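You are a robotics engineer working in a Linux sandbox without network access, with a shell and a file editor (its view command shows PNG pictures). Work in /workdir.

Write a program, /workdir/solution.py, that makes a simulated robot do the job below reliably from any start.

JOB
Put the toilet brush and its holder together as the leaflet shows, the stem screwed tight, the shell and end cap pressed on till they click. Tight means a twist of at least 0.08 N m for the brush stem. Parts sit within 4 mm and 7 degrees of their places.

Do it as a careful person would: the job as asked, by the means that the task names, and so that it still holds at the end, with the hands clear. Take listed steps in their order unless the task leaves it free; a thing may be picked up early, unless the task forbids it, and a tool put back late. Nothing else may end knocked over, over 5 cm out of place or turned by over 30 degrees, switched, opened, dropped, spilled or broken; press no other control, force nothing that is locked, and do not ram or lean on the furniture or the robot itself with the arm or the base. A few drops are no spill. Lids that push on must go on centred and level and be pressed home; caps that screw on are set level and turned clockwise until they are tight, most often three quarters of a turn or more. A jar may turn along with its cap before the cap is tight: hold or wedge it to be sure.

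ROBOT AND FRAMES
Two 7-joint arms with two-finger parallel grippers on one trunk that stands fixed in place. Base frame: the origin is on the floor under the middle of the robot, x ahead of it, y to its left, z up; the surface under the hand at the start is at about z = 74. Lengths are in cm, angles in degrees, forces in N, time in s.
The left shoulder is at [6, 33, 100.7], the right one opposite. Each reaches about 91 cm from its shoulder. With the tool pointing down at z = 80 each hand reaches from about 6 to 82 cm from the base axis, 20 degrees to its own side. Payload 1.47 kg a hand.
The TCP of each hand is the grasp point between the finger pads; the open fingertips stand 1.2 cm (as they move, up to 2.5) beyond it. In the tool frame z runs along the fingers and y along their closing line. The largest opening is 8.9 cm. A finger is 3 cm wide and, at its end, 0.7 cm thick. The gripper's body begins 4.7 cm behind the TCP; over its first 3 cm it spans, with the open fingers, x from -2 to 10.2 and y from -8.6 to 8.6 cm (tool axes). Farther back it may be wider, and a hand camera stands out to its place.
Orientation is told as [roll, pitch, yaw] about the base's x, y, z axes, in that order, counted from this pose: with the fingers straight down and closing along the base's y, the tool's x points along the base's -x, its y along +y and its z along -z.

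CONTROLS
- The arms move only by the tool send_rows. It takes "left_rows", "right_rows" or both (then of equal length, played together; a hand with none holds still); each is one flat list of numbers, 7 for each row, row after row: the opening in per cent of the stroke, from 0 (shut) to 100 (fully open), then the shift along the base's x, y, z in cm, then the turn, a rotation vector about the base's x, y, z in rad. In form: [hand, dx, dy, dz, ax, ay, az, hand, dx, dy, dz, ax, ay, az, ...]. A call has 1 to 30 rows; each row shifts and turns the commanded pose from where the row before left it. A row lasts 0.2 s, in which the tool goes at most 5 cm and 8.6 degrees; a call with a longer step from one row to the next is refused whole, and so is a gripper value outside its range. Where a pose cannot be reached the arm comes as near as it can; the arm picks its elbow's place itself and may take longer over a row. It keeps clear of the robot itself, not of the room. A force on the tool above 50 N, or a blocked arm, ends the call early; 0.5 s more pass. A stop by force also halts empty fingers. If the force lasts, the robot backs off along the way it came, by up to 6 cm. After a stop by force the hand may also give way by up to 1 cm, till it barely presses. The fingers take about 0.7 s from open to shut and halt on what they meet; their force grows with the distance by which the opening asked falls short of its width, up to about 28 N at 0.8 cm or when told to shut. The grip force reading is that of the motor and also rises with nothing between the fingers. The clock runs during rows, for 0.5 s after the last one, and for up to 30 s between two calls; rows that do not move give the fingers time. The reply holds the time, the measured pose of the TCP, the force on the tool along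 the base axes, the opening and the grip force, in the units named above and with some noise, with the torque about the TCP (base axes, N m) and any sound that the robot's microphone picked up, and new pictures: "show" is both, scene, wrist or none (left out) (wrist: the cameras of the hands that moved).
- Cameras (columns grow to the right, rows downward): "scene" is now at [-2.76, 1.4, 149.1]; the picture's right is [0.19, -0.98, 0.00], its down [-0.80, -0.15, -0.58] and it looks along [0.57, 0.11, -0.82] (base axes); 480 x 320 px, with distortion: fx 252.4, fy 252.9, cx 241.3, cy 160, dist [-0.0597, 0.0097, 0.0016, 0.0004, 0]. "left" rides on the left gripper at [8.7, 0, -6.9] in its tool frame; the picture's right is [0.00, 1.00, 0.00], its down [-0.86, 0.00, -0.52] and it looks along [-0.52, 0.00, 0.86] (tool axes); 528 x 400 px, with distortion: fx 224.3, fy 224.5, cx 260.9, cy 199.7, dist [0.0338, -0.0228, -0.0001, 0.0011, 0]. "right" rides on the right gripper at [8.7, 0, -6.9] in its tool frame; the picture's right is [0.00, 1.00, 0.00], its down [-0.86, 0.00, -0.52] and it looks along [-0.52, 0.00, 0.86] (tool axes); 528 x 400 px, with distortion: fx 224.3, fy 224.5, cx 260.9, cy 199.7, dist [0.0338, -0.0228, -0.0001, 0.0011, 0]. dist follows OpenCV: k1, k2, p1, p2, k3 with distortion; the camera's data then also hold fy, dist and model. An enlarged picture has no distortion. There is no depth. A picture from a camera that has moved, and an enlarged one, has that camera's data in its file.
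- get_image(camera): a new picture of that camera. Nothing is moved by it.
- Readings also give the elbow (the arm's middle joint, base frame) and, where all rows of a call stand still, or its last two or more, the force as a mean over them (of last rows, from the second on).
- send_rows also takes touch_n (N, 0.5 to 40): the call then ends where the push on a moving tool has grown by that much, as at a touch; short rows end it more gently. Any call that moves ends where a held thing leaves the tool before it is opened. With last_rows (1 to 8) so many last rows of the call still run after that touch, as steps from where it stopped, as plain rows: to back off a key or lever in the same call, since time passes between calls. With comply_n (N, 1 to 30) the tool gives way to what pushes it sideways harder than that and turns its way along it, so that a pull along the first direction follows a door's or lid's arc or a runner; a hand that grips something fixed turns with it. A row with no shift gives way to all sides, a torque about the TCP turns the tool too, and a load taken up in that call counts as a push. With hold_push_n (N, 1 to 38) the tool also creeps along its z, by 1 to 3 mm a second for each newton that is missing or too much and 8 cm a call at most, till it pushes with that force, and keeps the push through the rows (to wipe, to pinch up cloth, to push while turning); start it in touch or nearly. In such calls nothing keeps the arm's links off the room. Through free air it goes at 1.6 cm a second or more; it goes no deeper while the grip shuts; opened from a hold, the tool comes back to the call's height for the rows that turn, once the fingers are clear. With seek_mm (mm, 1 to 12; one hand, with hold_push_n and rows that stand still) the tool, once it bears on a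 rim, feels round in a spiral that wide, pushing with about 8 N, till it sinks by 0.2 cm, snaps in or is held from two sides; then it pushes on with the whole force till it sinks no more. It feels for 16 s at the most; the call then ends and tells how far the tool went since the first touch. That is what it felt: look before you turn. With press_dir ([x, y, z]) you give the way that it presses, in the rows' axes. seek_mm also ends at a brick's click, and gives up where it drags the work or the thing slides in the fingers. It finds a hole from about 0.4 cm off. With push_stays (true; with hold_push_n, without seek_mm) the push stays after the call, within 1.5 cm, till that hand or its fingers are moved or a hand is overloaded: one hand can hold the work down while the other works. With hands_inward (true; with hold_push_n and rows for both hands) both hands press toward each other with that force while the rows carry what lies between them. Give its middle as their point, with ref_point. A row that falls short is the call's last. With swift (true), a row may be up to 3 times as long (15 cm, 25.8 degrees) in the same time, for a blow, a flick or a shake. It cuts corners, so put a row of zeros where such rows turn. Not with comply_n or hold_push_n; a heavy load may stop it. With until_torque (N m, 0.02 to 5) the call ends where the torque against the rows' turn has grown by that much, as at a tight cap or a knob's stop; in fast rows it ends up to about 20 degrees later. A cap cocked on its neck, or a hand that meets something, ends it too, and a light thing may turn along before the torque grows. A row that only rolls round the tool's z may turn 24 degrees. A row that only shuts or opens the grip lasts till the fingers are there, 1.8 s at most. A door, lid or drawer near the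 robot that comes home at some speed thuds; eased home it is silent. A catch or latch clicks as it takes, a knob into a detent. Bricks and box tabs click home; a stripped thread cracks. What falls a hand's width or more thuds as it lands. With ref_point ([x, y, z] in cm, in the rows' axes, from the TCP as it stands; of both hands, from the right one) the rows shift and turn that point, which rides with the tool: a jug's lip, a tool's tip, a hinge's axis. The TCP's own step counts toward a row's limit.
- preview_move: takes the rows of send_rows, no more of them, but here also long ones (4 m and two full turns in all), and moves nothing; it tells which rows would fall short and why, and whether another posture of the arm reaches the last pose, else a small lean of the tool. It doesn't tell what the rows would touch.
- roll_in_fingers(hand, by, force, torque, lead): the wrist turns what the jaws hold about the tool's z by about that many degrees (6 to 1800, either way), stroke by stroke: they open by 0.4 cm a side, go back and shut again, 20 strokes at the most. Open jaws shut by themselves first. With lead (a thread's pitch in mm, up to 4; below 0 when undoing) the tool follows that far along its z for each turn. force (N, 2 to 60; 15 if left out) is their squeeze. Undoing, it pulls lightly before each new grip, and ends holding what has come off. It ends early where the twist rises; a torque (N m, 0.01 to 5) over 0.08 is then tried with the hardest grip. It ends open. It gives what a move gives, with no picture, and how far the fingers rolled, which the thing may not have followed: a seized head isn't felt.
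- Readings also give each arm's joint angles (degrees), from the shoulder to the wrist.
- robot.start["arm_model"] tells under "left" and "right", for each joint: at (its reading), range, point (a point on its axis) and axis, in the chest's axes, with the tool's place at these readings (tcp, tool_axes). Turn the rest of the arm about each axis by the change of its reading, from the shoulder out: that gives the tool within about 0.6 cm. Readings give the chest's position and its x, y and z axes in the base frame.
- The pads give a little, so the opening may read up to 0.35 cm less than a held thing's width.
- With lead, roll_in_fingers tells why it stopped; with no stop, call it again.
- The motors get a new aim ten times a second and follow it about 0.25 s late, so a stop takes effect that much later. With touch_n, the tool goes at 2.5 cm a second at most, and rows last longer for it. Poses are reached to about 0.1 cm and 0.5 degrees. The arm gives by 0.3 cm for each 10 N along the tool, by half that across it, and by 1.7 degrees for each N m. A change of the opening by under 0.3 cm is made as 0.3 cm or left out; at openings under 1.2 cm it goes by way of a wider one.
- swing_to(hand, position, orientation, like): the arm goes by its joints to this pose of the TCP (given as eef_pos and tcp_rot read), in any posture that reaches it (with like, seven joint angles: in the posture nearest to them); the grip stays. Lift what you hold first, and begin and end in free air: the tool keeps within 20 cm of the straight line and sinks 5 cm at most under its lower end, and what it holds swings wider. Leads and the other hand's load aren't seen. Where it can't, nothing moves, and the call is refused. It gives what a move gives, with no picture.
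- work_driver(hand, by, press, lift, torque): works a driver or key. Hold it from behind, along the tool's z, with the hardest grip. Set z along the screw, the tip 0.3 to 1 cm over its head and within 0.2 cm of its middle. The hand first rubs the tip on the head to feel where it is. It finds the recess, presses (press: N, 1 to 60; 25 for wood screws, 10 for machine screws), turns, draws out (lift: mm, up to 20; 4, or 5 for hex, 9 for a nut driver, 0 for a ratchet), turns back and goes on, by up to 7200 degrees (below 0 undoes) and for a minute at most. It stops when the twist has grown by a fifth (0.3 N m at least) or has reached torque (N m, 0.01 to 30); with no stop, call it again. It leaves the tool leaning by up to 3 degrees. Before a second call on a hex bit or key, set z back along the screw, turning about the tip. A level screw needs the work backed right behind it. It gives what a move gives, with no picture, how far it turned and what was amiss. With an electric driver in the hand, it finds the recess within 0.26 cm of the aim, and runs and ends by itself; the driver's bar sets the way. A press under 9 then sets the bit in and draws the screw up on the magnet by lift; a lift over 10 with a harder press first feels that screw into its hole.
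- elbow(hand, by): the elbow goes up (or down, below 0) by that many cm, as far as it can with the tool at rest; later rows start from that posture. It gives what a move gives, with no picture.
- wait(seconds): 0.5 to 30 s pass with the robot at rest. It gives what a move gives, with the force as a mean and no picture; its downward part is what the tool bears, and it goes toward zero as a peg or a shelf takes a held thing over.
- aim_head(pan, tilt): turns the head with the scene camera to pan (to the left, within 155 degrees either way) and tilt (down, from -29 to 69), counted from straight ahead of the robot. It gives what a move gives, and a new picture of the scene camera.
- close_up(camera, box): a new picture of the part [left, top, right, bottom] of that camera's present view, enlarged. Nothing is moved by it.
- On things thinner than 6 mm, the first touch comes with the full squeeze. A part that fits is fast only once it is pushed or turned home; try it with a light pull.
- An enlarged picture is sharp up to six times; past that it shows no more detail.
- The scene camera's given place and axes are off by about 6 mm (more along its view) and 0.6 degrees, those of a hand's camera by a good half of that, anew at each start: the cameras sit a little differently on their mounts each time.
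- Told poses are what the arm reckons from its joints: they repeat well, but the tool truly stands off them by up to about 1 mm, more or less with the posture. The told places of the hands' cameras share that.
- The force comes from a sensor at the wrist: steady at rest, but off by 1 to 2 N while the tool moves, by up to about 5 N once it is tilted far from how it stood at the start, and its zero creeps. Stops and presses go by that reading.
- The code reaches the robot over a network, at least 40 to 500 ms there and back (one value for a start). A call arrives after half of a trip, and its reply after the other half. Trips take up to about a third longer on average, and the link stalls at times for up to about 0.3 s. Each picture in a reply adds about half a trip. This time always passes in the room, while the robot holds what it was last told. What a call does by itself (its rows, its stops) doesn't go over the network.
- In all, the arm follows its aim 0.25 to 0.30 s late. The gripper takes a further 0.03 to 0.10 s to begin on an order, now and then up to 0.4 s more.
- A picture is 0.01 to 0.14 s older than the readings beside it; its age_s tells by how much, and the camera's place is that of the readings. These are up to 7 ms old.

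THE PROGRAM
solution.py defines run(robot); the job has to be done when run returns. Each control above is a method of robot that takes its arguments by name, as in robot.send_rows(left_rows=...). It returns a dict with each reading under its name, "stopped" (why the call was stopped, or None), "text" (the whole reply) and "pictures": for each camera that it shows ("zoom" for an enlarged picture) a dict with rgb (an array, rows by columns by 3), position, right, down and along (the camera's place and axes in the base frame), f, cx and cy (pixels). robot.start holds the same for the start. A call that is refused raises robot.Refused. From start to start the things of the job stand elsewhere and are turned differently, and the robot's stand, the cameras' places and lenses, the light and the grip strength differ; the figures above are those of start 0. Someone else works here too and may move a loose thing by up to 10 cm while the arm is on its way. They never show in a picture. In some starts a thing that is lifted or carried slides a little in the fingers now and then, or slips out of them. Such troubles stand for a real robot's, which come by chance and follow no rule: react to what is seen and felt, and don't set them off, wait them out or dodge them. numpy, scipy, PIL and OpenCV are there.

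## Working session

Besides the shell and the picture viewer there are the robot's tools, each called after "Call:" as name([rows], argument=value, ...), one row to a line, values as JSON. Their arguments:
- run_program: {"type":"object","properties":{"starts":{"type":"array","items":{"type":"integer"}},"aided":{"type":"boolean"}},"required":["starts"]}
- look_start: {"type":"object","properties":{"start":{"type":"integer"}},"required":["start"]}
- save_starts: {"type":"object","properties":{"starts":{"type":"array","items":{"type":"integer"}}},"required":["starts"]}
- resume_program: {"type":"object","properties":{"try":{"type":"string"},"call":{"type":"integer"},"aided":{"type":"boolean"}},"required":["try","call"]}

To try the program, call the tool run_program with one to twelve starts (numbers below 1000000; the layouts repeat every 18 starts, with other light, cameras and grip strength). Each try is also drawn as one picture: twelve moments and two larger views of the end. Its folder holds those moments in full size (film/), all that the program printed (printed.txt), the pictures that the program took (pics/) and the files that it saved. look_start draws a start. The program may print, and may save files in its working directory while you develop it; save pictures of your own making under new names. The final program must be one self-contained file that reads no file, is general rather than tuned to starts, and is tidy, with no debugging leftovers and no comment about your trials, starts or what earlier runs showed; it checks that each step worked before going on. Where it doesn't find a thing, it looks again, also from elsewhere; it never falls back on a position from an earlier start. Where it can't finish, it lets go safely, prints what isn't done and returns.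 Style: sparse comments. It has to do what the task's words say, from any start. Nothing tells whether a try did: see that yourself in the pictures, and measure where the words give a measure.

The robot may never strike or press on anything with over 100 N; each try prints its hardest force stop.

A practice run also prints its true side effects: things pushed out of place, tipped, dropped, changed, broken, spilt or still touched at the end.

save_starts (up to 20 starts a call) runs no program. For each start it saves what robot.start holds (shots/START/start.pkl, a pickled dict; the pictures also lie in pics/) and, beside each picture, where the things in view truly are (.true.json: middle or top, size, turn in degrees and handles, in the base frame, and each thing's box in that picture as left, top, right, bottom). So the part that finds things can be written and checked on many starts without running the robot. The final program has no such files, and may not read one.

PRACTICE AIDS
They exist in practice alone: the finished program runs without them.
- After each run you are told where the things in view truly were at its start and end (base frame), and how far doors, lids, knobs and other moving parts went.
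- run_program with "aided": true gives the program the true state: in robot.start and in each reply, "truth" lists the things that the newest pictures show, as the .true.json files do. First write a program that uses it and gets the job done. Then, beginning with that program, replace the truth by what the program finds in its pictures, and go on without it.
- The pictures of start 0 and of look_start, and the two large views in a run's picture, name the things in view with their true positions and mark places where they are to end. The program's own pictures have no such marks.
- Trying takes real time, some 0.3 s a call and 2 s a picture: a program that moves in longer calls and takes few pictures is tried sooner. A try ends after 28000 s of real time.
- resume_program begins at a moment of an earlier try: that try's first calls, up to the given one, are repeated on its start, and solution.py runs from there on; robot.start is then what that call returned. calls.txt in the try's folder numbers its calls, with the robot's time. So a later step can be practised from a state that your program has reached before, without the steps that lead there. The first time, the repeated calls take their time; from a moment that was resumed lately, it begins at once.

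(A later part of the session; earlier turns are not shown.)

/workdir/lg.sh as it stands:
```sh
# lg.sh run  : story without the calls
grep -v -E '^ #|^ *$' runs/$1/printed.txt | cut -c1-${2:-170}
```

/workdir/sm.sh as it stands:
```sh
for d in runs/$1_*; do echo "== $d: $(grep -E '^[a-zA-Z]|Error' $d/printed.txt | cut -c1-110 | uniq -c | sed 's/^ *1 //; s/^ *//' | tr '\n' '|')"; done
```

Call:
run_program(starts=[0,2,3,4,6,8,10,11,12], aided=true)

```text
start 0: the program ran to its end; ended at 239 s after 278 calls; force stops 0; side effects: none; picture: runs/023_start0/film.png
truly, at the start (base frame, cm): holder foot middle [49.0, 13.1, 74.9], turned -173.0 degrees; drip cup middle [44.3, 42.8, 79.6], turned -140.0 degrees; brush head middle [39.4, 2.3, 80.9], turned 11.0 degrees; splash guard middle [36.9, 26.4, 75.2], turned -109.0 degrees; handle grip middle [53.3, 3.2, 78.2], turned 65.0 degrees; holder shell middle [49.8, 28.6, 76.9], turned 97.0 degrees; brush stem middle [55.3, -20.9, 83.0], turned -92.0 degrees; end cap middle [60.0, 0.6, 75.0], turned -93.0 degrees; cistern block box middle [61.0, -33.5, 78.1], turned -86.0 degrees; brush parts board middle [45.4, -15.1, 75.6], turned -92.0 degrees; cistern block box middle [70.0, -33.0, 78.1], turned -96.0 degrees; yellow display tray left inner wall middle [65.5, -43.1, 74.1], turned to 0.0 degrees (shut 90.0, open 0.0); yellow display tray left wall top middle [65.5, -46.0, 74.1], turned to 0.0 degrees (shut 90.0, open 0.0); yellow display tray left front ear middle [56.1, -48.9, 74.1], turned to 0.0 degrees (shut 90.0, open 0.0); yellow display tray left outer wall middle [65.5, -49.0, 74.1], turned to 0.0 degrees (shut 90.0, open 0.0); brush leaflet middle [78.2, 14.3, 87.3], turned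 -92.0 degrees
truly, at the end (base frame, cm): holder foot middle [49.0, 13.1, 74.9], turned -173.0 degrees; drip cup middle [44.3, 42.8, 79.6], turned -140.0 degrees; brush head middle [39.4, 2.3, 80.9], turned 11.0 degrees; splash guard middle [36.9, 26.4, 75.2], turned -109.0 degrees; handle grip middle [53.3, 3.2, 78.2], turned 65.0 degrees; holder shell middle [49.0, 13.1, 80.1], turned -173.0 degrees; brush stem middle [55.3, -20.9, 83.0], turned -92.0 degrees; end cap middle [60.0, 0.6, 75.0], turned -93.0 degrees; cistern block box middle [61.0, -33.5, 78.1], turned -86.0 degrees; brush parts board middle [45.4, -15.1, 75.6], turned -92.0 degrees; holder parts board middle [47.2, 46.2, 74.5], turned -94.0 degrees; yellow display tray left front ear middle [56.1, -48.9, 74.1], turned to 0.0 degrees (shut 90.0, open 0.0); bleach ticket middle [53.6, 77.2, 77.1], turned -90.0 degrees
truly, parts that move: yellow display tray left inner wall turns from 90 (shut) to 0 (open) degrees: 0 at the start, 0 to 0 on the way, 0 at the end; yellow display tray left wall top turns from 90 (shut) to 0 (open) degrees: 0 at the start, 0 to 0 on the way, 0 at the end; yellow display tray left front ear turns from 90 (shut) to 0 (open) degrees: 0 at the start, 0 to 0 on the way, 0 at the end; yellow display tray left outer wall turns from 90 (shut) to 0 (open) degrees: 0 at the start, 0 to 0 on the way, 0 at the end; yellow display tray left back ear turns from 90 (shut) to 0 (open) degrees: 0 at the start, 0 to 0 on the way, 0 at the end

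start 2: the program ran to its end; ended at 257 s after 234 calls; force stops 0; side effects: brush shell is still touched; picture: runs/023_start2/film.png
truly, at the start (base frame, cm): holder foot middle [54.2, 15.6, 74.9], turned -145.0 degrees; drip cup middle [47.3, 46.9, 79.6], turned -84.0 degrees; brush head middle [35.0, 7.3, 80.9], turned -76.0 degrees; splash guard middle [53.0, 33.8, 75.6], turned -105.0 degrees; handle grip middle [43.3, 4.4, 78.2], turned 44.0 degrees; holder shell middle [64.7, 50.9, 77.4], turned -129.0 degrees; brush stem middle [55.2, -24.1, 83.0], turned -96.0 degrees; end cap middle [52.6, 4.2, 75.0], turned -129.0 degrees; brush parts board middle [45.8, -17.6, 75.6], turned -96.0 degrees; brush leaflet middle [75.1, 18.9, 87.3], turned -91.0 degrees; cistern block box middle [61.0, -33.5, 78.1], turned -86.0 degrees; holder parts board middle [47.3, 46.9, 74.5], turned -84.0 degrees; cistern block box middle [70.0, -33.0, 78.1], turned -96.0 degrees
truly, at the end (base frame, cm): holder foot middle [43.9, -6.6, 90.4], turned -89.0 degrees; drip cup middle [47.3, 46.9, 79.6], turned -84.0 degrees; brush head middle [35.0, 7.3, 80.9], turned -76.0 degrees; splash guard middle [53.0, 33.8, 75.6], turned -105.0 degrees; handle grip middle [43.3, 4.4, 78.2], turned 44.0 degrees; holder shell middle [43.9, -3.5, 94.6], turned -88.0 degrees; end cap middle [52.6, 4.2, 75.0], turned -129.0 degrees; brush parts board middle [45.8, -17.6, 75.6], turned -96.0 degrees; cistern block box middle [70.0, -33.0, 78.1], turned -96.0 degrees; brush leaflet middle [75.1, 18.9, 87.3], turned -91.0 degrees; yellow display tray left front ear middle [56.1, -48.9, 74.1], turned to 0.0 degrees (shut 90.0, open 0.0)
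truly, parts that move: yellow display tray left front ear turns from 90 (shut) to 0 (open) degrees: 0 at the start, 0 to 0 on the way, 0 at the end; yellow display tray left inner wall turns from 90 (shut) to 0 (open) degrees: 0 at the start, 0 to 0 on the way, 0 at the end; yellow display tray left wall top turns from 90 (shut) to 0 (open) degrees: 0 at the start, 0 to 0 on the way, 0 at the end

start 3: the program ran to its end; ended at 326 s after 222 calls; force stops 0; side effects: brush shell is still touched; picture: runs/023_start3/film.png
truly, at the start (base frame, cm): holder foot middle [48.2, 9.6, 74.9], turned 131.0 degrees; drip cup middle [41.9, 39.8, 79.6], turned -84.0 degrees; brush head middle [40.2, -2.7, 80.9], turned -35.0 degrees; splash guard middle [32.2, 22.7, 75.2], turned -3.0 degrees; handle grip middle [28.8, 7.1, 78.2], turned -98.0 degrees; holder shell middle [22.9, 36.6, 77.2], turned -88.0 degrees; brush stem middle [48.9, -27.1, 83.0], turned -87.0 degrees; end cap middle [30.7, -31.4, 75.8], turned -159.0 degrees; brush parts board middle [38.6, -22.1, 75.6], turned -87.0 degrees; brush leaflet middle [71.2, 8.9, 87.3], turned -94.0 degrees; holder parts board middle [41.9, 39.8, 74.5], turned -84.0 degrees; cistern block box middle [56.0, -38.5, 78.1], turned -86.0 degrees; cistern block box middle [65.0, -38.0, 78.1], turned -96.0 degrees
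truly, at the end (base frame, cm): holder foot middle [48.2, 9.6, 74.9], turned 131.0 degrees; drip cup middle [41.9, 39.8, 79.6], turned -84.0 degrees; brush head middle [40.2, -2.7, 80.9], turned -35.0 degrees; splash guard middle [32.2, 22.7, 75.2], turned -3.0 degrees; handle grip middle [28.8, 7.1, 78.2], turned -98.0 degrees; holder shell middle [44.1, -6.3, 96.3], turned 127.0 degrees; brush stem middle [48.9, -27.1, 83.0], turned -87.0 degrees; end cap middle [30.7, -31.4, 75.8], turned -159.0 degrees; brush parts board middle [38.6, -22.1, 75.6], turned -87.0 degrees; brush leaflet middle [71.2, 8.9, 87.3], turned -94.0 degrees; cistern block box middle [56.0, -38.5, 78.1], turned -86.0 degrees; holder parts board middle [41.9, 39.8, 74.5], turned -84.0 degrees
truly, parts that move: yellow display tray left inner wall turns from 90 (shut) to 0 (open) degrees: 0 at the start, 0 to 0 on the way, 0 at the end; yellow display tray left front ear turns from 90 (shut) to 0 (open) degrees: 0 at the start, 0 to 0 on the way, 0 at the end; yellow display tray left wall top turns from 90 (shut) to 0 (open) degrees: 0 at the start, 0 to 0 on the way, 0 at the end; yellow display tray left outer wall turns from 90 (shut) to 0 (open) degrees: 0 at the start, 0 to 0 on the way, 0 at the end; yellow display tray left back ear turns from 90 (shut) to 0 (open) degrees: 0 at the start, 0 to 0 on the way, 0 at the end

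start 4: the program ran to its end; ended at 279 s after 235 calls; force stops 0; side effects: brush shell is still touched; picture: runs/023_start4/film.png
truly, at the start (base frame, cm): holder foot middle [55.6, 22.2, 74.9], turned -150.0 degrees; drip cup middle [47.6, 46.9, 79.6], turned 74.0 degrees; brush head middle [63.5, 4.4, 80.9], turned 140.0 degrees; splash guard middle [37.4, 14.5, 75.2], turned 131.0 degrees; handle grip middle [53.4, -19.9, 79.0], turned -84.0 degrees; holder shell middle [73.1, 55.4, 76.9], turned -99.0 degrees; brush stem middle [57.6, -16.7, 83.0], turned -86.0 degrees; end cap middle [54.7, 32.5, 75.0], turned -55.0 degrees; brush parts board middle [47.2, -11.9, 75.6], turned -86.0 degrees; brush leaflet middle [77.8, 21.0, 87.3], turned -91.0 degrees; cistern block box middle [61.0, -28.5, 78.1], turned -86.0 degrees; holder parts board middle [46.0, 51.1, 74.5], turned -76.0 degrees; cistern block box middle [70.0, -28.0, 78.1], turned -96.0 degrees; yellow display tray left front ear middle [56.1, -43.9, 74.1], turned to 0.0 degrees (shut 90.0, open 0.0); yellow display tray left inner wall middle [65.5, -38.1, 74.1], turned to 0.0 degrees (shut 90.0, open 0.0)
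truly, at the end (base frame, cm): holder foot middle [38.8, -6.0, 84.3], turned -66.0 degrees; drip cup middle [47.6, 46.9, 79.6], turned 74.0 degrees; brush head middle [63.5, 4.4, 80.9], turned 140.0 degrees; splash guard middle [37.4, 14.5, 75.2], turned 131.0 degrees; handle grip middle [53.4, -19.9, 79.0], turned -84.0 degrees; holder shell middle [42.5, -3.5, 86.9], turned 114.0 degrees; brush stem middle [57.6, -16.7, 83.0], turned -86.0 degrees; end cap middle [54.7, 32.5, 75.0], turned -55.0 degrees; brush parts board middle [47.2, -11.9, 75.6], turned -86.0 degrees; cistern block box middle [61.0, -28.5, 78.1], turned -86.0 degrees; cistern block box middle [70.0, -28.0, 78.1], turned -96.0 degrees; yellow display tray left front ear middle [56.1, -43.9, 74.1], turned to 0.0 degrees (shut 90.0, open 0.0); yellow display tray left inner wall middle [65.5, -38.1, 74.1], turned to 0.0 degrees (shut 90.0, open 0.0); yellow display tray left wall top middle [65.5, -41.0, 74.1], turned to 0.0 degrees (shut 90.0, open 0.0); yellow display tray left outer wall middle [65.5, -44.0, 74.1], turned to 0.0 degrees (shut 90.0, open 0.0); brush leaflet middle [77.8, 21.0, 87.3], turned -91.0 degrees
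truly, parts that move: yellow display tray left front ear turns from 90 (shut) to 0 (open) degrees: 0 at the start, 0 to 0 on the way, 0 at the end; yellow display tray left inner wall turns from 90 (shut) to 0 (open) degrees: 0 at the start, 0 to 0 on the way, 0 at the end; yellow display tray left wall top turns from 90 (shut) to 0 (open) degrees: 0 at the start, 0 to 0 on the way, 0 at the end; yellow display tray left outer wall turns from 90 (shut) to 0 (open) degrees: 0 at the start, 0 to 0 on the way, 0 at the end

start 6: the program ran to its end; ended at 351 s after 282 calls; force stops 0; side effects: brush shell is still touched; picture: runs/023_start6/film.png
truly, at the start (base frame, cm): holder foot middle [59.7, 25.2, 74.9], turned -95.0 degrees; drip cup middle [50.2, 52.6, 79.6], turned -95.0 degrees; brush head middle [42.7, 21.3, 80.9], turned 37.0 degrees; splash guard middle [39.2, 33.5, 75.2], turned 115.0 degrees; handle grip middle [59.1, -5.0, 79.0], turned 33.0 degrees; holder shell middle [54.0, 40.6, 77.5], turned 171.0 degrees; brush stem middle [61.6, -15.2, 83.0], turned -91.0 degrees; end cap middle [49.7, 4.4, 75.0], turned -34.0 degrees; brush parts board middle [51.7, -9.5, 75.6], turned -91.0 degrees; cistern block box middle [66.0, -28.5, 78.1], turned -86.0 degrees; cistern block box middle [75.0, -28.0, 78.1], turned -96.0 degrees; holder parts board middle [50.2, 52.6, 74.5], turned -95.0 degrees; yellow display tray left front ear middle [61.1, -43.9, 74.1], turned to 0.0 degrees (shut 90.0, open 0.0)
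truly, at the end (base frame, cm): holder foot middle [41.6, -5.2, 82.5], turned -81.0 degrees; drip cup middle [50.2, 52.6, 79.6], turned -95.0 degrees; brush head middle [42.7, 21.3, 80.9], turned 37.0 degrees; splash guard middle [39.2, 33.5, 75.2], turned 115.0 degrees; handle grip middle [59.1, -5.0, 79.0], turned 33.0 degrees; holder shell middle [43.5, -3.4, 86.9], turned 99.0 degrees; brush stem middle [61.6, -15.2, 83.0], turned -91.0 degrees; end cap middle [49.7, 4.4, 75.0], turned -34.0 degrees; brush parts board middle [51.7, -9.5, 75.6], turned -91.0 degrees; cistern block box middle [66.0, -28.5, 78.1], turned -86.0 degrees; cistern block box middle [75.0, -28.0, 78.1], turned -96.0 degrees; yellow display tray left front ear middle [61.1, -43.9, 74.1], turned to 0.0 degrees (shut 90.0, open 0.0); yellow display tray left inner wall middle [70.5, -38.0, 74.1], turned to 0.0 degrees (shut 90.0, open 0.0); yellow display tray left outer wall middle [70.5, -44.0, 74.1], turned to 0.0 degrees (shut 90.0, open 0.0); brush leaflet middle [82.0, 20.6, 87.3], turned -82.0 degrees
truly, parts that move: yellow display tray left front ear turns from 90 (shut) to 0 (open) degrees: 0 at the start, 0 to 0 on the way, 0 at the end; yellow display tray left inner wall turns from 90 (shut) to 0 (open) degrees: 0 at the start, 0 to 0 on the way, 0 at the end; yellow display tray left wall top turns from 90 (shut) to 0 (open) degrees: 0 at the start, 0 to 0 on the way, 0 at the end; yellow display tray left outer wall turns from 90 (shut) to 0 (open) degrees: 0 at the start, 0 to 0 on the way, 0 at the end

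start 8: the program ran to its end; ended at 305 s after 248 calls; force stops 0; side effects: brush shell is still touched; picture: runs/023_start8/film.png
truly, at the start (base frame, cm): holder foot middle [48.1, 22.9, 74.9], turned -126.0 degrees; drip cup middle [38.7, 54.3, 79.6], turned 91.0 degrees; brush head middle [36.1, -6.7, 81.7], turned -120.0 degrees; splash guard middle [45.4, 39.2, 75.7], turned 126.0 degrees; handle grip middle [26.9, 0.6, 79.0], turned -29.0 degrees; holder shell middle [66.8, 56.6, 76.9], turned 127.0 degrees; brush stem middle [49.4, -6.0, 83.0], turned -99.0 degrees; end cap middle [62.5, -1.0, 75.0], turned -47.0 degrees; cistern block box middle [56.0, -23.5, 78.1], turned -86.0 degrees; brush parts board middle [40.4, 1.0, 75.6], turned -99.0 degrees; cistern block box middle [65.0, -23.0, 78.1], turned -96.0 degrees; yellow display tray left inner wall middle [60.5, -33.1, 74.1], turned to 0.0 degrees (shut 90.0, open 0.0); brush leaflet middle [68.6, 25.8, 87.3], turned -90.0 degrees; yellow display tray left wall top middle [60.5, -36.0, 74.1], turned to 0.0 degrees (shut 90.0, open 0.0); yellow display tray left front ear middle [51.1, -38.9, 74.1], turned to 0.0 degrees (shut 90.0, open 0.0); yellow display tray left outer wall middle [60.5, -39.0, 74.1], turned to 0.0 degrees (shut 90.0, open 0.0)
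truly, at the end (base frame, cm): holder foot middle [40.1, -6.3, 91.9], turned -64.0 degrees; drip cup middle [38.7, 54.3, 79.6], turned 91.0 degrees; brush head middle [36.1, -6.7, 81.7], turned -120.0 degrees; splash guard middle [45.4, 39.2, 75.7], turned 126.0 degrees; handle grip middle [26.9, 0.6, 79.0], turned -29.0 degrees; holder shell middle [43.2, -3.5, 95.0], turned 116.0 degrees; brush stem middle [49.4, -6.0, 83.0], turned -99.0 degrees; end cap middle [62.5, -1.0, 75.0], turned -47.0 degrees; brush parts board middle [40.4, 1.0, 75.6], turned -99.0 degrees; cistern block box middle [56.0, -23.5, 78.1], turned -86.0 degrees; cistern block box middle [65.0, -23.0, 78.1], turned -96.0 degrees; yellow display tray left inner wall middle [60.5, -33.1, 74.1], turned to 0.0 degrees (shut 90.0, open 0.0); yellow display tray left front ear middle [51.1, -38.9, 74.1], turned to 0.0 degrees (shut 90.0, open 0.0); yellow display tray left outer wall middle [60.5, -39.0, 74.1], turned to 0.0 degrees (shut 90.0, open 0.0); brush leaflet middle [68.6, 25.8, 87.3], turned -90.0 degrees
truly, parts that move: yellow display tray left inner wall turns from 90 (shut) to 0 (open) degrees: 0 at the start, 0 to 0 on the way, 0 at the end; yellow display tray left wall top turns from 90 (shut) to 0 (open) degrees: 0 at the start, 0 to 0 on the way, 0 at the end; yellow display tray left front ear turns from 90 (shut) to 0 (open) degrees: 0 at the start, 0 to 0 on the way, 0 at the end; yellow display tray left outer wall turns from 90 (shut) to 0 (open) degrees: 0 at the start, 0 to 0 on the way, 0 at the end; yellow display tray left back ear turns from 90 (shut) to 0 (open) degrees: 0 at the start, 0 to 0 on the way, 0 at the end; yellow display tray front wall turns from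 90 (shut) to 0 (open) degrees: 0 at the start, 0 to 0 on the way, 0 at the end

start 10: the program ran to its end; ended at 304 s after 231 calls; force stops 0; side effects: brush shell is still touched; picture: runs/023_start10/film.png
truly, at the start (base frame, cm): holder foot middle [52.3, 9.0, 74.9], turned -85.0 degrees; drip cup middle [46.7, 36.5, 79.6], turned 100.0 degrees; brush head middle [38.9, 13.9, 80.9], turned -16.0 degrees; splash guard middle [33.5, 24.2, 75.6], turned -91.0 degrees; handle grip middle [63.7, 4.9, 78.2], turned -174.0 degrees; holder shell middle [55.9, 43.8, 77.7], turned -143.0 degrees; brush stem middle [58.0, -19.1, 83.0], turned -85.0 degrees; end cap middle [63.9, -32.2, 75.0], turned -165.0 degrees; brush parts board middle [47.6, -14.6, 75.6], turned -85.0 degrees; holder parts board middle [45.1, 39.7, 74.5], turned -82.0 degrees; cistern block box middle [61.0, -38.5, 78.1], turned -86.0 degrees; cistern block box middle [70.0, -38.0, 78.1], turned -96.0 degrees; brush leaflet middle [77.8, 7.8, 87.3], turned -89.0 degrees
truly, at the end (base frame, cm): holder foot middle [51.4, -13.2, 87.9], turned -5.0 degrees; drip cup middle [46.7, 36.5, 79.6], turned 100.0 degrees; brush head middle [38.9, 13.9, 80.9], turned -16.0 degrees; splash guard middle [33.5, 24.2, 75.6], turned -91.0 degrees; handle grip middle [63.7, 4.9, 78.2], turned -174.0 degrees; holder shell middle [51.9, -8.1, 88.0], turned 175.0 degrees; brush stem middle [58.0, -19.1, 83.0], turned -85.0 degrees; brush parts board middle [47.6, -14.6, 75.6], turned -85.0 degrees; brush leaflet middle [77.8, 7.8, 87.3], turned -89.0 degrees; cistern block box middle [70.0, -38.0, 78.1], turned -96.0 degrees; yellow display tray left back ear middle [75.0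, -53.9, 74.1], turned to 0.0 degrees (shut 90.0, open 0.0)
truly, parts that move: yellow display tray left inner wall turns from 90 (shut) to 0 (open) degrees: 0 at the start, 0 to 0 on the way, 0 at the end; yellow display tray left front ear turns from 90 (shut) to 0 (open) degrees: 0 at the start, 0 to 0 on the way, 0 at the end; yellow display tray left wall top turns from 90 (shut) to 0 (open) degrees: 0 at the start, 0 to 0 on the way, 0 at the end; yellow display tray left outer wall turns from 90 (shut) to 0 (open) degrees: 0 at the start, 0 to 0 on the way, 0 at the end; yellow display tray left back ear turns from 90 (shut) to 0 (open) degrees: 0 at the start, 0 to 0 on the way, 0 at the end

start 11: the program ran to its end; ended at 261 s after 280 calls; force stops 0; side effects: brush shell is still touched; picture: runs/023_start11/film.png
truly, at the start (base frame, cm): holder foot middle [49.5, 17.8, 74.9], turned 18.0 degrees; drip cup middle [47.0, 45.9, 79.6], turned -81.0 degrees; brush head middle [41.9, 2.4, 80.9], turned 166.0 degrees; splash guard middle [59.9, 51.7, 76.0], turned 36.0 degrees; handle grip middle [36.6, 15.2, 78.2], turned -89.0 degrees; holder shell middle [55.3, 32.3, 77.2], turned 128.0 degrees; brush stem middle [58.5, -19.5, 83.0], turned -90.0 degrees; end cap middle [50.5, -8.5, 75.8], turned 1.0 degrees; brush parts board middle [48.5, -14.0, 75.6], turned -90.0 degrees; holder parts board middle [47.0, 45.9, 74.5], turned -81.0 degrees; cistern block box middle [61.0, -33.5, 78.1], turned -86.0 degrees; cistern block box middle [70.0, -33.0, 78.1], turned -96.0 degrees; brush leaflet middle [77.0, 11.0, 87.3], turned -93.0 degrees
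truly, at the end (base frame, cm): holder foot middle [51.7, -13.3, 88.0], turned 0.0 degrees; drip cup middle [47.0, 45.9, 79.6], turned -81.0 degrees; brush head middle [41.9, 2.4, 80.9], turned 166.0 degrees; splash guard middle [59.9, 51.7, 76.0], turned 36.0 degrees; handle grip middle [36.6, 15.2, 78.2], turned -89.0 degrees; holder shell middle [51.7, -8.2, 88.0], turned 180.0 degrees; brush stem middle [58.5, -19.5, 83.0], turned -90.0 degrees; end cap middle [50.5, -8.5, 75.8], turned 1.0 degrees; brush parts board middle [48.5, -14.0, 75.6], turned -90.0 degrees; cistern block box middle [70.0, -33.0, 78.1], turned -96.0 degrees; brush leaflet middle [77.0, 11.0, 87.3], turned -93.0 degrees; yellow display tray left inner wall middle [65.5, -43.1, 74.1], turned to 0.0 degrees (shut 90.0, open 0.0); yellow display tray left front ear middle [56.1, -48.9, 74.1], turned to 0.0 degrees (shut 90.0, open 0.0); yellow display tray left outer wall middle [65.5, -49.0, 74.1], turned to 0.0 degrees (shut 90.0, open 0.0); yellow display tray left back ear middle [74.9, -48.9, 74.1], turned to 0.0 degrees (shut 90.0, open 0.0)
truly, parts that move: yellow display tray left front ear turns from 90 (shut) to 0 (open) degrees: 0 at the start, 0 to 0 on the way, 0 at the end; yellow display tray left inner wall turns from 90 (shut) to 0 (open) degrees: 0 at the start, 0 to 0 on the way, 0 at the end; yellow display tray left wall top turns from 90 (shut) to 0 (open) degrees: 0 at the start, 0 to 0 on the way, 0 at the end; yellow display tray left outer wall turns from 90 (shut) to 0 (open) degrees: 0 at the start, 0 to 0 on the way, 0 at the end; yellow display tray left back ear turns from 90 (shut) to 0 (open) degrees: 0 at the start, 0 to 0 on the way, 0 at the end

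start 12: the program ran to its end; ended at 329 s after 281 calls; force stops 0; side effects: brush shell is still touched; picture: runs/023_start12/film.png
truly, at the start (base frame, cm): holder foot middle [48.5, 15.3, 74.9], turned -134.0 degrees; drip cup middle [45.2, 42.7, 79.6], turned -20.0 degrees; brush head middle [41.4, 1.3, 75.0], turned 17.0 degrees; splash guard middle [51.0, 52.5, 76.0], turned 1.0 degrees; handle grip middle [53.8, -21.6, 79.0], turned -81.0 degrees; holder shell middle [31.6, 28.2, 76.9], turned -160.0 degrees; brush stem middle [49.6, -23.8, 83.0], turned -93.0 degrees; end cap middle [32.3, 17.3, 75.0], turned 84.0 degrees; brush parts board middle [39.9, -17.7, 75.6], turned -93.0 degrees; brush leaflet middle [73.3, 17.3, 87.3], turned -90.0 degrees; cistern block box middle [56.0, -33.5, 78.1], turned -86.0 degrees; holder parts board middle [41.2, 45.3, 74.5], turned -94.0 degrees; cistern block box middle [65.0, -33.0, 78.1], turned -96.0 degrees; yellow display tray left front ear middle [51.1, -48.9, 74.1], turned to 0.0 degrees (shut 90.0, open 0.0); yellow display tray left inner wall middle [60.5, -43.1, 74.1], turned to 0.0 degrees (shut 90.0, open 0.0)
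truly, at the end (base frame, cm): holder foot middle [39.7, -6.5, 84.3], turned 124.0 degrees; drip cup middle [45.2, 42.7, 79.6], turned -20.0 degrees; brush head middle [41.4, 1.3, 75.0], turned 17.0 degrees; splash guard middle [51.0, 52.5, 76.0], turned 1.0 degrees; handle grip middle [53.8, -21.6, 79.0], turned -81.0 degrees; holder shell middle [37.1, -10.1, 87.0], turned -56.0 degrees; brush stem middle [49.6, -23.8, 83.0], turned -93.0 degrees; end cap middle [32.3, 17.3, 75.0], turned 84.0 degrees; brush parts board middle [39.9, -17.7, 75.6], turned -93.0 degrees; cistern block box middle [56.0, -33.5, 78.1], turned -86.0 degrees; cistern block box middle [65.0, -33.0, 78.1], turned -96.0 degrees; brush leaflet middle [73.3, 17.3, 87.3], turned -90.0 degrees; yellow display tray left inner wall middle [60.5, -43.1, 74.1], turned to 0.0 degrees (shut 90.0, open 0.0); yellow display tray left wall top middle [60.5, -46.0, 74.1], turned to 0.0 degrees (shut 90.0, open 0.0)
truly, parts that move: yellow display tray left front ear turns from 90 (shut) to 0 (open) degrees: 0 at the start, 0 to 0 on the way, 0 at the end; yellow display tray left inner wall turns from 90 (shut) to 0 (open) degrees: 0 at the start, 0 to 0 on the way, 0 at the end; yellow display tray left wall top turns from 90 (shut) to 0 (open) degrees: 0 at the start, 0 to 0 on the way, 0 at the end
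```

```bash
cd /workdir; bash sm.sh 023
```

```text
== runs/023_start0: 9 shell: it does not show in the holder|Stopped: the shell could not be put in its place. Not done: shell, cup, head, guard, stem, grip, cap.|cpu 109 calls 278|
== runs/023_start10: shell: it does not show in the holder|8 shell: it is not as it was|Stopped: the shell could not be put in its place. Not done: shell, cup, head, guard, stem, grip, cap.|cpu 59 calls 231|
== runs/023_start11: 6 shell: it does not show in the holder|3 shell: it is not as it was|Stopped: the shell could not be put in its place. Not done: shell, cup, head, guard, stem, grip, cap.|cpu 92 calls 280|
== runs/023_start12: 5 shell: it does not show in the holder|4 shell: it is not as it was|Stopped: the shell could not be put in its place. Not done: shell, cup, head, guard, stem, grip, cap.|cpu 84 calls 280|
== runs/023_start2: shell: it does not show in the holder|8 shell: it is not as it was|Stopped: the shell could not be put in its place. Not done: shell, cup, head, guard, stem, grip, cap.|cpu 52 calls 234|
== runs/023_start3: 9 shell: it is not as it was|Stopped: the shell could not be put in its place. Not done: shell, cup, head, guard, stem, grip, cap.|cpu 53 calls 222|
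== runs/023_start4: shell: it does not show in the holder|8 shell: it is not as it was|Stopped: the shell could not be put in its place. Not done: shell, cup, head, guard, stem, grip, cap.|cpu 49 calls 234|
== runs/023_start6: shell: it does not show in the holder|8 shell: it is not as it was|Stopped: the shell could not be put in its place. Not done: shell, cup, head, guard, stem, grip, cap.|cpu 62 calls 282|
== runs/023_start8: shell: it does not show in the holder|8 shell: it is not as it was|Stopped: the shell could not be put in its place. Not done: shell, cup, head, guard, stem, grip, cap.|cpu 70 calls 248|
```

```bash
cd /workdir && bash lg.sh 023_start2 | sed -n 14,40p | cut -c1-160;  bash lg.sh 023_start3 | sed -n 15,30p | cut -c1-160; for s in 0 2 3 4 6 8 10 11 12; do echo $s $(grep -m2 flip runs/023_start$s/printed.txt) $(grep -c snap runs/023_start$s/printed.txt); done
```

```text
  V12 measure lrs cup [47.56 46.79 79.75] l0 e1.06/1.06 err[ 0.3 -0.1  0.1] ; guard [53.25 33.71 75.71] l6 e0.97/0.97 err[ 0.2 -0.1  0.1] ; grip [43.48  4.32 78
>> attempt shell
  V13 measure lrs shell [64.9  50.81 77.54] l95 e0.94/0.94 err[ 0.2 -0.1  0.1]
  flip shell [-0.76  0.64  0.09] 0.084
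>> take shell 
  V14 measure lrs shell [64.88 50.77 77.47] l85 e1.07/1.07 err[ 0.2 -0.1  0.1]
  flip shell [-0.77  0.64  0.09] 0.242
<< take left c0.9 seatsTrue [ 0.    2.75 10.5 ] [-0.31  0.   -0.95]
>> insert left shell
  V15 measure lrs shell [54.48 15.23 82.65] l1 e0.99/1.00 err[ 0.1 -0.2 -0.1] ; foot [54.34 15.35 74.87] l0 e0.87/0.97 err[ 0.1 -0.3 -0. ]
>> press shell 
  V16 measure lrs shell [54.31 15.38 80.15] l1 e0.84/0.94 err[ 0.  -0.2 -0.1] ; foot [54.29 15.36 74.93] l0 e0.88/0.96 err[ 0.1 -0.2  0. ]
shell: it does not show in the holder
>> attempt shell
  V17 measure lrs foot [54.4  15.43 74.95] l0 e0.67/0.67 err[ 0.2 -0.2  0.1]
  V18 search lrslrslrs shell [54.35 15.44 80.08] l0 e1.07/1.07 err[ 0.1 -0.2 -0. ]
  V19 measure lrs shell [54.36 15.42 80.12] l0 e0.97/0.99 err[ 0.2 -0.2  0. ]
  flip shell [-0. -0. -1.] 0.048
>> take shell 
  V20 measure lrs shell [54.34 15.32 80.29] l180 e0.80/0.94 err[ 0.1 -0.3  0.2]
  flip shell [-0.  0. -1.] 0.08
<< take left c0.0 seatsFalse [0.   0.   1.97] [-0.  0.  1.]
>> hand_over left 
>> take shell 
  V21 measure lrs shell [44.02 -4.01 95.99] l90 e0.12/0.13 err[ 0.1 -0.4  1.4]
shell: it is not as it was
>> attempt shell
>> attempt shell
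  V13 measure lrs shell [22.79 36.69 77.35] l83 e0.74/0.74 err[-0.1  0.1  0.2]
  flip shell [-0.99 -0.03 -0.12] 0.151
>> take shell 
  V14 measure lrs shell [22.78 36.59 77.31] l97 e0.80/0.80 err[-0.1 -0.   0.1]
  flip shell [-0.99 -0.03 -0.13] 0.259
<< take left c1.4 seatsFalse [0.   2.75 0.  ] [-0.59  0.    0.81]
>> hand_over left 
>> take shell 
  V15 measure lrs shell [43.96 -4.02 96.03] l73 e0.16/0.16 err[ 0.3  2.5 -0.5]
shell: it is not as it was
>> attempt shell
>> hand_over left 
>> take shell 
  V16 measure lrs shell [44.   -4.03 96.07] l73 e0.15/0.15 err[ 0.1  2.4 -0.4]
shell: it is not as it was
0 flip shell [0.99 0.12 0. ] 0.129 flip shell [ 0.99 0.12 -0.01] 0.22 1
2 flip shell [-0.76 0.64 0.09] 0.084 flip shell [-0.77 0.64 0.09] 0.242 1
3 flip shell [-0.99 -0.03 -0.12] 0.151 flip shell [-0.99 -0.03 -0.13] 0.259 0
4 flip shell [-0.99 0.17 -0. ] 0.074 flip shell [-0.99 0.16 -0.01] 0.121 1
6 flip shell [0.16 0.98 0.13] 0.059 flip shell [0.15 0.98 0.12] 0.111 1
8 flip shell [ 0.8 0.6 -0. ] 0.135 flip shell [ 0.8 0.6 -0.01] 0.298 1
10 flip shell [-0.6 0.8 -0. ] 0.082 flip shell [-0.61 0.8 -0. ] 0.18 1
11 flip shell [0.79 0.62 0. ] 0.114 flip shell [0.79 0.62 0. ] 0.14 1
12 flip shell [-0.34 0.94 -0.01] 0.094 flip shell [-0.34 0.94 -0.01] 0.227 1
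```

```bash
cd /workdir && wc -l src/*.py && cat src/g_scene.py
```

```text
  103 src/a_geo.py
  245 src/b_arm.py
   51 src/bb_grasp.py
   80 src/c_shape.py
  194 src/d_parts.py
  190 src/e_view.py
   73 src/f_find.py
  188 src/g_scene.py
  111 src/h_move.py
   96 src/i_plan.py
  259 src/j_job.py
 1590 total


DOUBTFUL, LIKELY, CERTAIN = 0.52, 0.8, 0.92


class Scene:
    """What the cameras have told of the things on the table."""

    def __init__(self, link, arms):
        self.link, self.arms = link, arms
        self.cameras = {arm: Camera(arm.side, link.readings['pictures'][arm.side], arm) for arm in arms}
        self.cameras[None] = Camera('scene', link('aim_head', pan=15, tilt=52)['pictures']['scene'])
        self.things = {kind.name: kind() for kind in
                       (Rack, Foot, Cup, Guard, Board, Leaflet, Grip, Cap, Head, Shell, Stem)}
        self.mounted = [self.things['foot']]
        self.clutter = np.zeros((0, 3))

    @property
    def found(self):
        return [thing for thing in self.things.values() if thing.pose is not None]

    @property
    def figures(self):
        return [Figure(arm) for arm in self.arms]

    def partner(self, arm):
        return self.arms[arm is self.arms[0]]

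    def floor(self, points):
        """The height of the table or the board under the points."""
        heights = np.full(points.shape[:-1], TABLE)
        for board in self.found:
            if isinstance(board, Board):
                heights[board.covers(points)] = TABLE + 0.8
        return heights

    def picture(self, arm):
        camera = self.cameras[arm]
        return View(camera, self.link('get_image', camera=camera.name)['pictures'][camera.name], self.figures)

    def look(self, points, arms=None):
        """Enlarged pictures of the points from each camera that has them in sight."""
        views, figures = [], self.figures
        for camera in map(self.cameras.get, arms or self.cameras):
            sight = Sight(camera, figures)
            pixels = sight.project(points[sight.shows(points)])
            if len(pixels) < 0.2 * len(points):
                continue
            low, high = pixels.min(0), pixels.max(0)
            span = high - low + 2.5 * sight.scale(points.mean(0))
            half = np.clip((span / camera.size).max(), 1 / 6, 0.99) * camera.size / 2
            centre = np.clip((low + high) / 2, half, camera.size - half)
            reply = self.link('close_up', camera=camera.name, box=np.r_[centre - half, centre + half].tolist())
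            views.append(View(camera, reply['pictures']['zoom'], figures))
        return views

    def overview(self, arms=None):
        strips = [lattice(np.linspace(20, 76, 8), np.linspace(y - 22, y + 22, 8), (TABLE, TABLE + 8))
                  for y in (-20, 13, 46)]
        return [view for strip in strips for view in self.look(strip, arms)]

    def take_stock(self, pairs):
        """Finds the things, the errors of the cameras and the clutter from pairs of views taken side by side."""
        views = [first for first, _ in pairs] + self.overview([None])
        every = views + [second for _, second in pairs]
        table = lattice(np.arange(30, 60), np.arange(0, 30), [TABLE])
        for camera in self.cameras.values():
            tints = [sample(view.tint, view.project(table))[view.shows(table)]
                     for view in views if view.camera is camera]
            camera.table_tint = np.median(np.concatenate(tints), 0)
        things = list(self.things.values())
        for group, trusted in (things[:5], views[:len(pairs)]), (things[5:], views):
            for thing in group:
                self.search(thing, trusted)
            exact = [thing for thing in self.found if not isinstance(thing, Leaflet)]
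            fit(exact, every, self.found, (1, 0.6, 0.3, 0.15, 0.05), 120, calibrate=True)
        self.map_clutter(pairs, every)

    def map_clutter(self, pairs, views):
        """Keeps the raised points that belong to no known thing and that two pairs of views agree on."""
        clouds = [stereo_points(*pair) for pair in pairs]
        clouds = [thinned(cloud[cloud[:, 2] > TABLE + 2.5], 0.5) for cloud in clouds]
        points = thinned(np.concatenate(clouds), 0.8)
        known = cKDTree(np.concatenate([thing.skin for thing in self.found]))
        points = points[known.query(points, distance_upper_bound=4)[0] > 3]
        points = points[sum(view.is_blank(points) for view in views) < 2]
        points = points[sum(cKDTree(cloud).query_ball_point(points, 2, return_length=True) > 3 for cloud in clouds) > 1]
        points = points[cKDTree(points).query_ball_point(points, 3, return_length=True) > 18]
        columns = np.concatenate([points - drop * Z for drop in range(30)])
        self.clutter = thinned(columns[columns[:, 2] > TABLE], 1)

    def search(self, thing, views, area=((15, 88), (-45, 70))):
        """Looks for the thing all over the area, in each way that it may rest; tells whether it showed."""
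        others = [other for other in self.found if other is not thing
                  and not (thing in self.mounted and other in self.mounted)]
        spots = lattice(*[np.arange(low, high, thing.shape.step) for low, high in area], [TABLE])
        for other in others:
            if Leaflet in (type(thing), type(other)) or isinstance(other, Board) and isinstance(thing, Board):
                spots = spots[~other.covers(spots, 0.8 * thing.shape.box[1, :2].min())]
        rests = [UPRIGHT] if thing in self.mounted else thing.rests
        if isinstance(thing, Part):
            spots[:, 2] = self.floor(spots) if thing.freedom is LOOSE else thing.pose[2, 3]
        best, thing.pose, thing.certainty = DOUBTFUL, thing.pose if thing in self.mounted else None, 0
        for poses in (12 * [guesses(thing, rest, views, spots) for rest in rests])[:12]:
            if best < LIKELY:
                best = self.try_poses(thing, itertools.islice(poses, 4), views, others, best)
        return best > DOUBTFUL

    @staticmethod
    def try_poses(thing, poses, views, others, best):
        """Fits the thing from each pose, keeps the result with the most evidence above best and gives that."""
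        chosen = thing.pose
        for thing.pose in poses:
            fit([thing], views, others, (thing.shape.step, 0.4, 0.2, 0.1, 0.04), 100)
            score = evidence(thing, views, others)
            if score > best and not any(other.tint is thing.tint and thing.overlap(other) > 0.3 for other in others):
                best, chosen = score, thing.pose
            if best > CERTAIN:
                break
        thing.pose = chosen
        return best

    def measure(self, things, views, arm=None):
        """Fits the things, as that arm's camera has them; tells which of them the views do not bear out."""
        before = [thing.pose for thing in things]
        fit(things, views, self.found, anchor=arm)
        missing = []
        for thing, earlier in zip(things, before):
            if evidence(thing, views, self.found, 0.85) < LIKELY - 0.15:
                thing.pose = earlier
                missing.append(thing)
        return missing

    def inspect(self, part, arm=None):
        """Looks closely at a loose part, and at which way round it is; tells whether it is there."""
        views = self.look(part.skin[:200])
        if self.measure([part], views, arm):
            return False
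        if part.reversible:
            ways = [part.pose]
            part.certainty += evidence(part, views, self.found)
            part.reverse()
            fit([part], views, self.found, anchor=arm)
            part.certainty -= evidence(part, views, self.found)
            part.pose, part.certainty = [*ways, part.pose][int(part.certainty < 0)], abs(part.certainty)
        return True

    def search_holder(self, part):
        """Tells whether the part is in its place or on the way there."""
        part.pose = UPRIGHT if part.pose is None else part.pose
        places = [self.seat(part), *between(self.seat(part), self.entry(part, 0), 0.8)]
        views = self.look(sweep(np.array(places), part.shape.skin[:50]).reshape(-1, 3))
        if self.try_poses(part, places, views, self.found, 0.65) > 0.65:
            return part not in self.measure([part, *self.mounted], views)
        part.pose = None
        return False

    def review(self):
        """Looks again for those loose parts that are not where they were."""
        loose = [part for part in self.found if part.freedom is LOOSE]
        before = {part: part.pose for part in loose}
        views = self.look(np.concatenate([part.skin[:40] for part in loose]))
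        for part in self.measure(loose, views):
            if not self.inspect(part) and not self.search(part, self.overview()):
                part.pose = before[part]

    def seat(self, part):
        """The part's place in the holder, turned as near to the part as its symmetry allows."""
        mate = self.things[part.mate].pose
        twist = heading(part.pose) - heading(mate)
        if part.period:
            twist = part.period * round(twist / part.period)
        return shift(apply(mate, part.level * Z)) @ turn(Z, heading(mate) + twist)

    @property
    def summit(self):
        """The mounted thing that reaches highest: the next part has to pass its top."""
        return max(self.mounted, key=lambda thing: thing.top[2])

    def entry(self, part, height):
        return pose(self.seat(part)[:3, :3], self.summit.top + height * Z)

    def rise(self, part):
        return part.pose[2, 3] - self.seat(part)[2, 3]

    def is_in_place(self, part, rise, aside=0.33):
        seat = self.seat(part)
        return norm((part.pose - seat)[:2, 3]) < aside and angle(seat, part.pose) < 6.5 and -0.3 < self.rise(part) < rise
```

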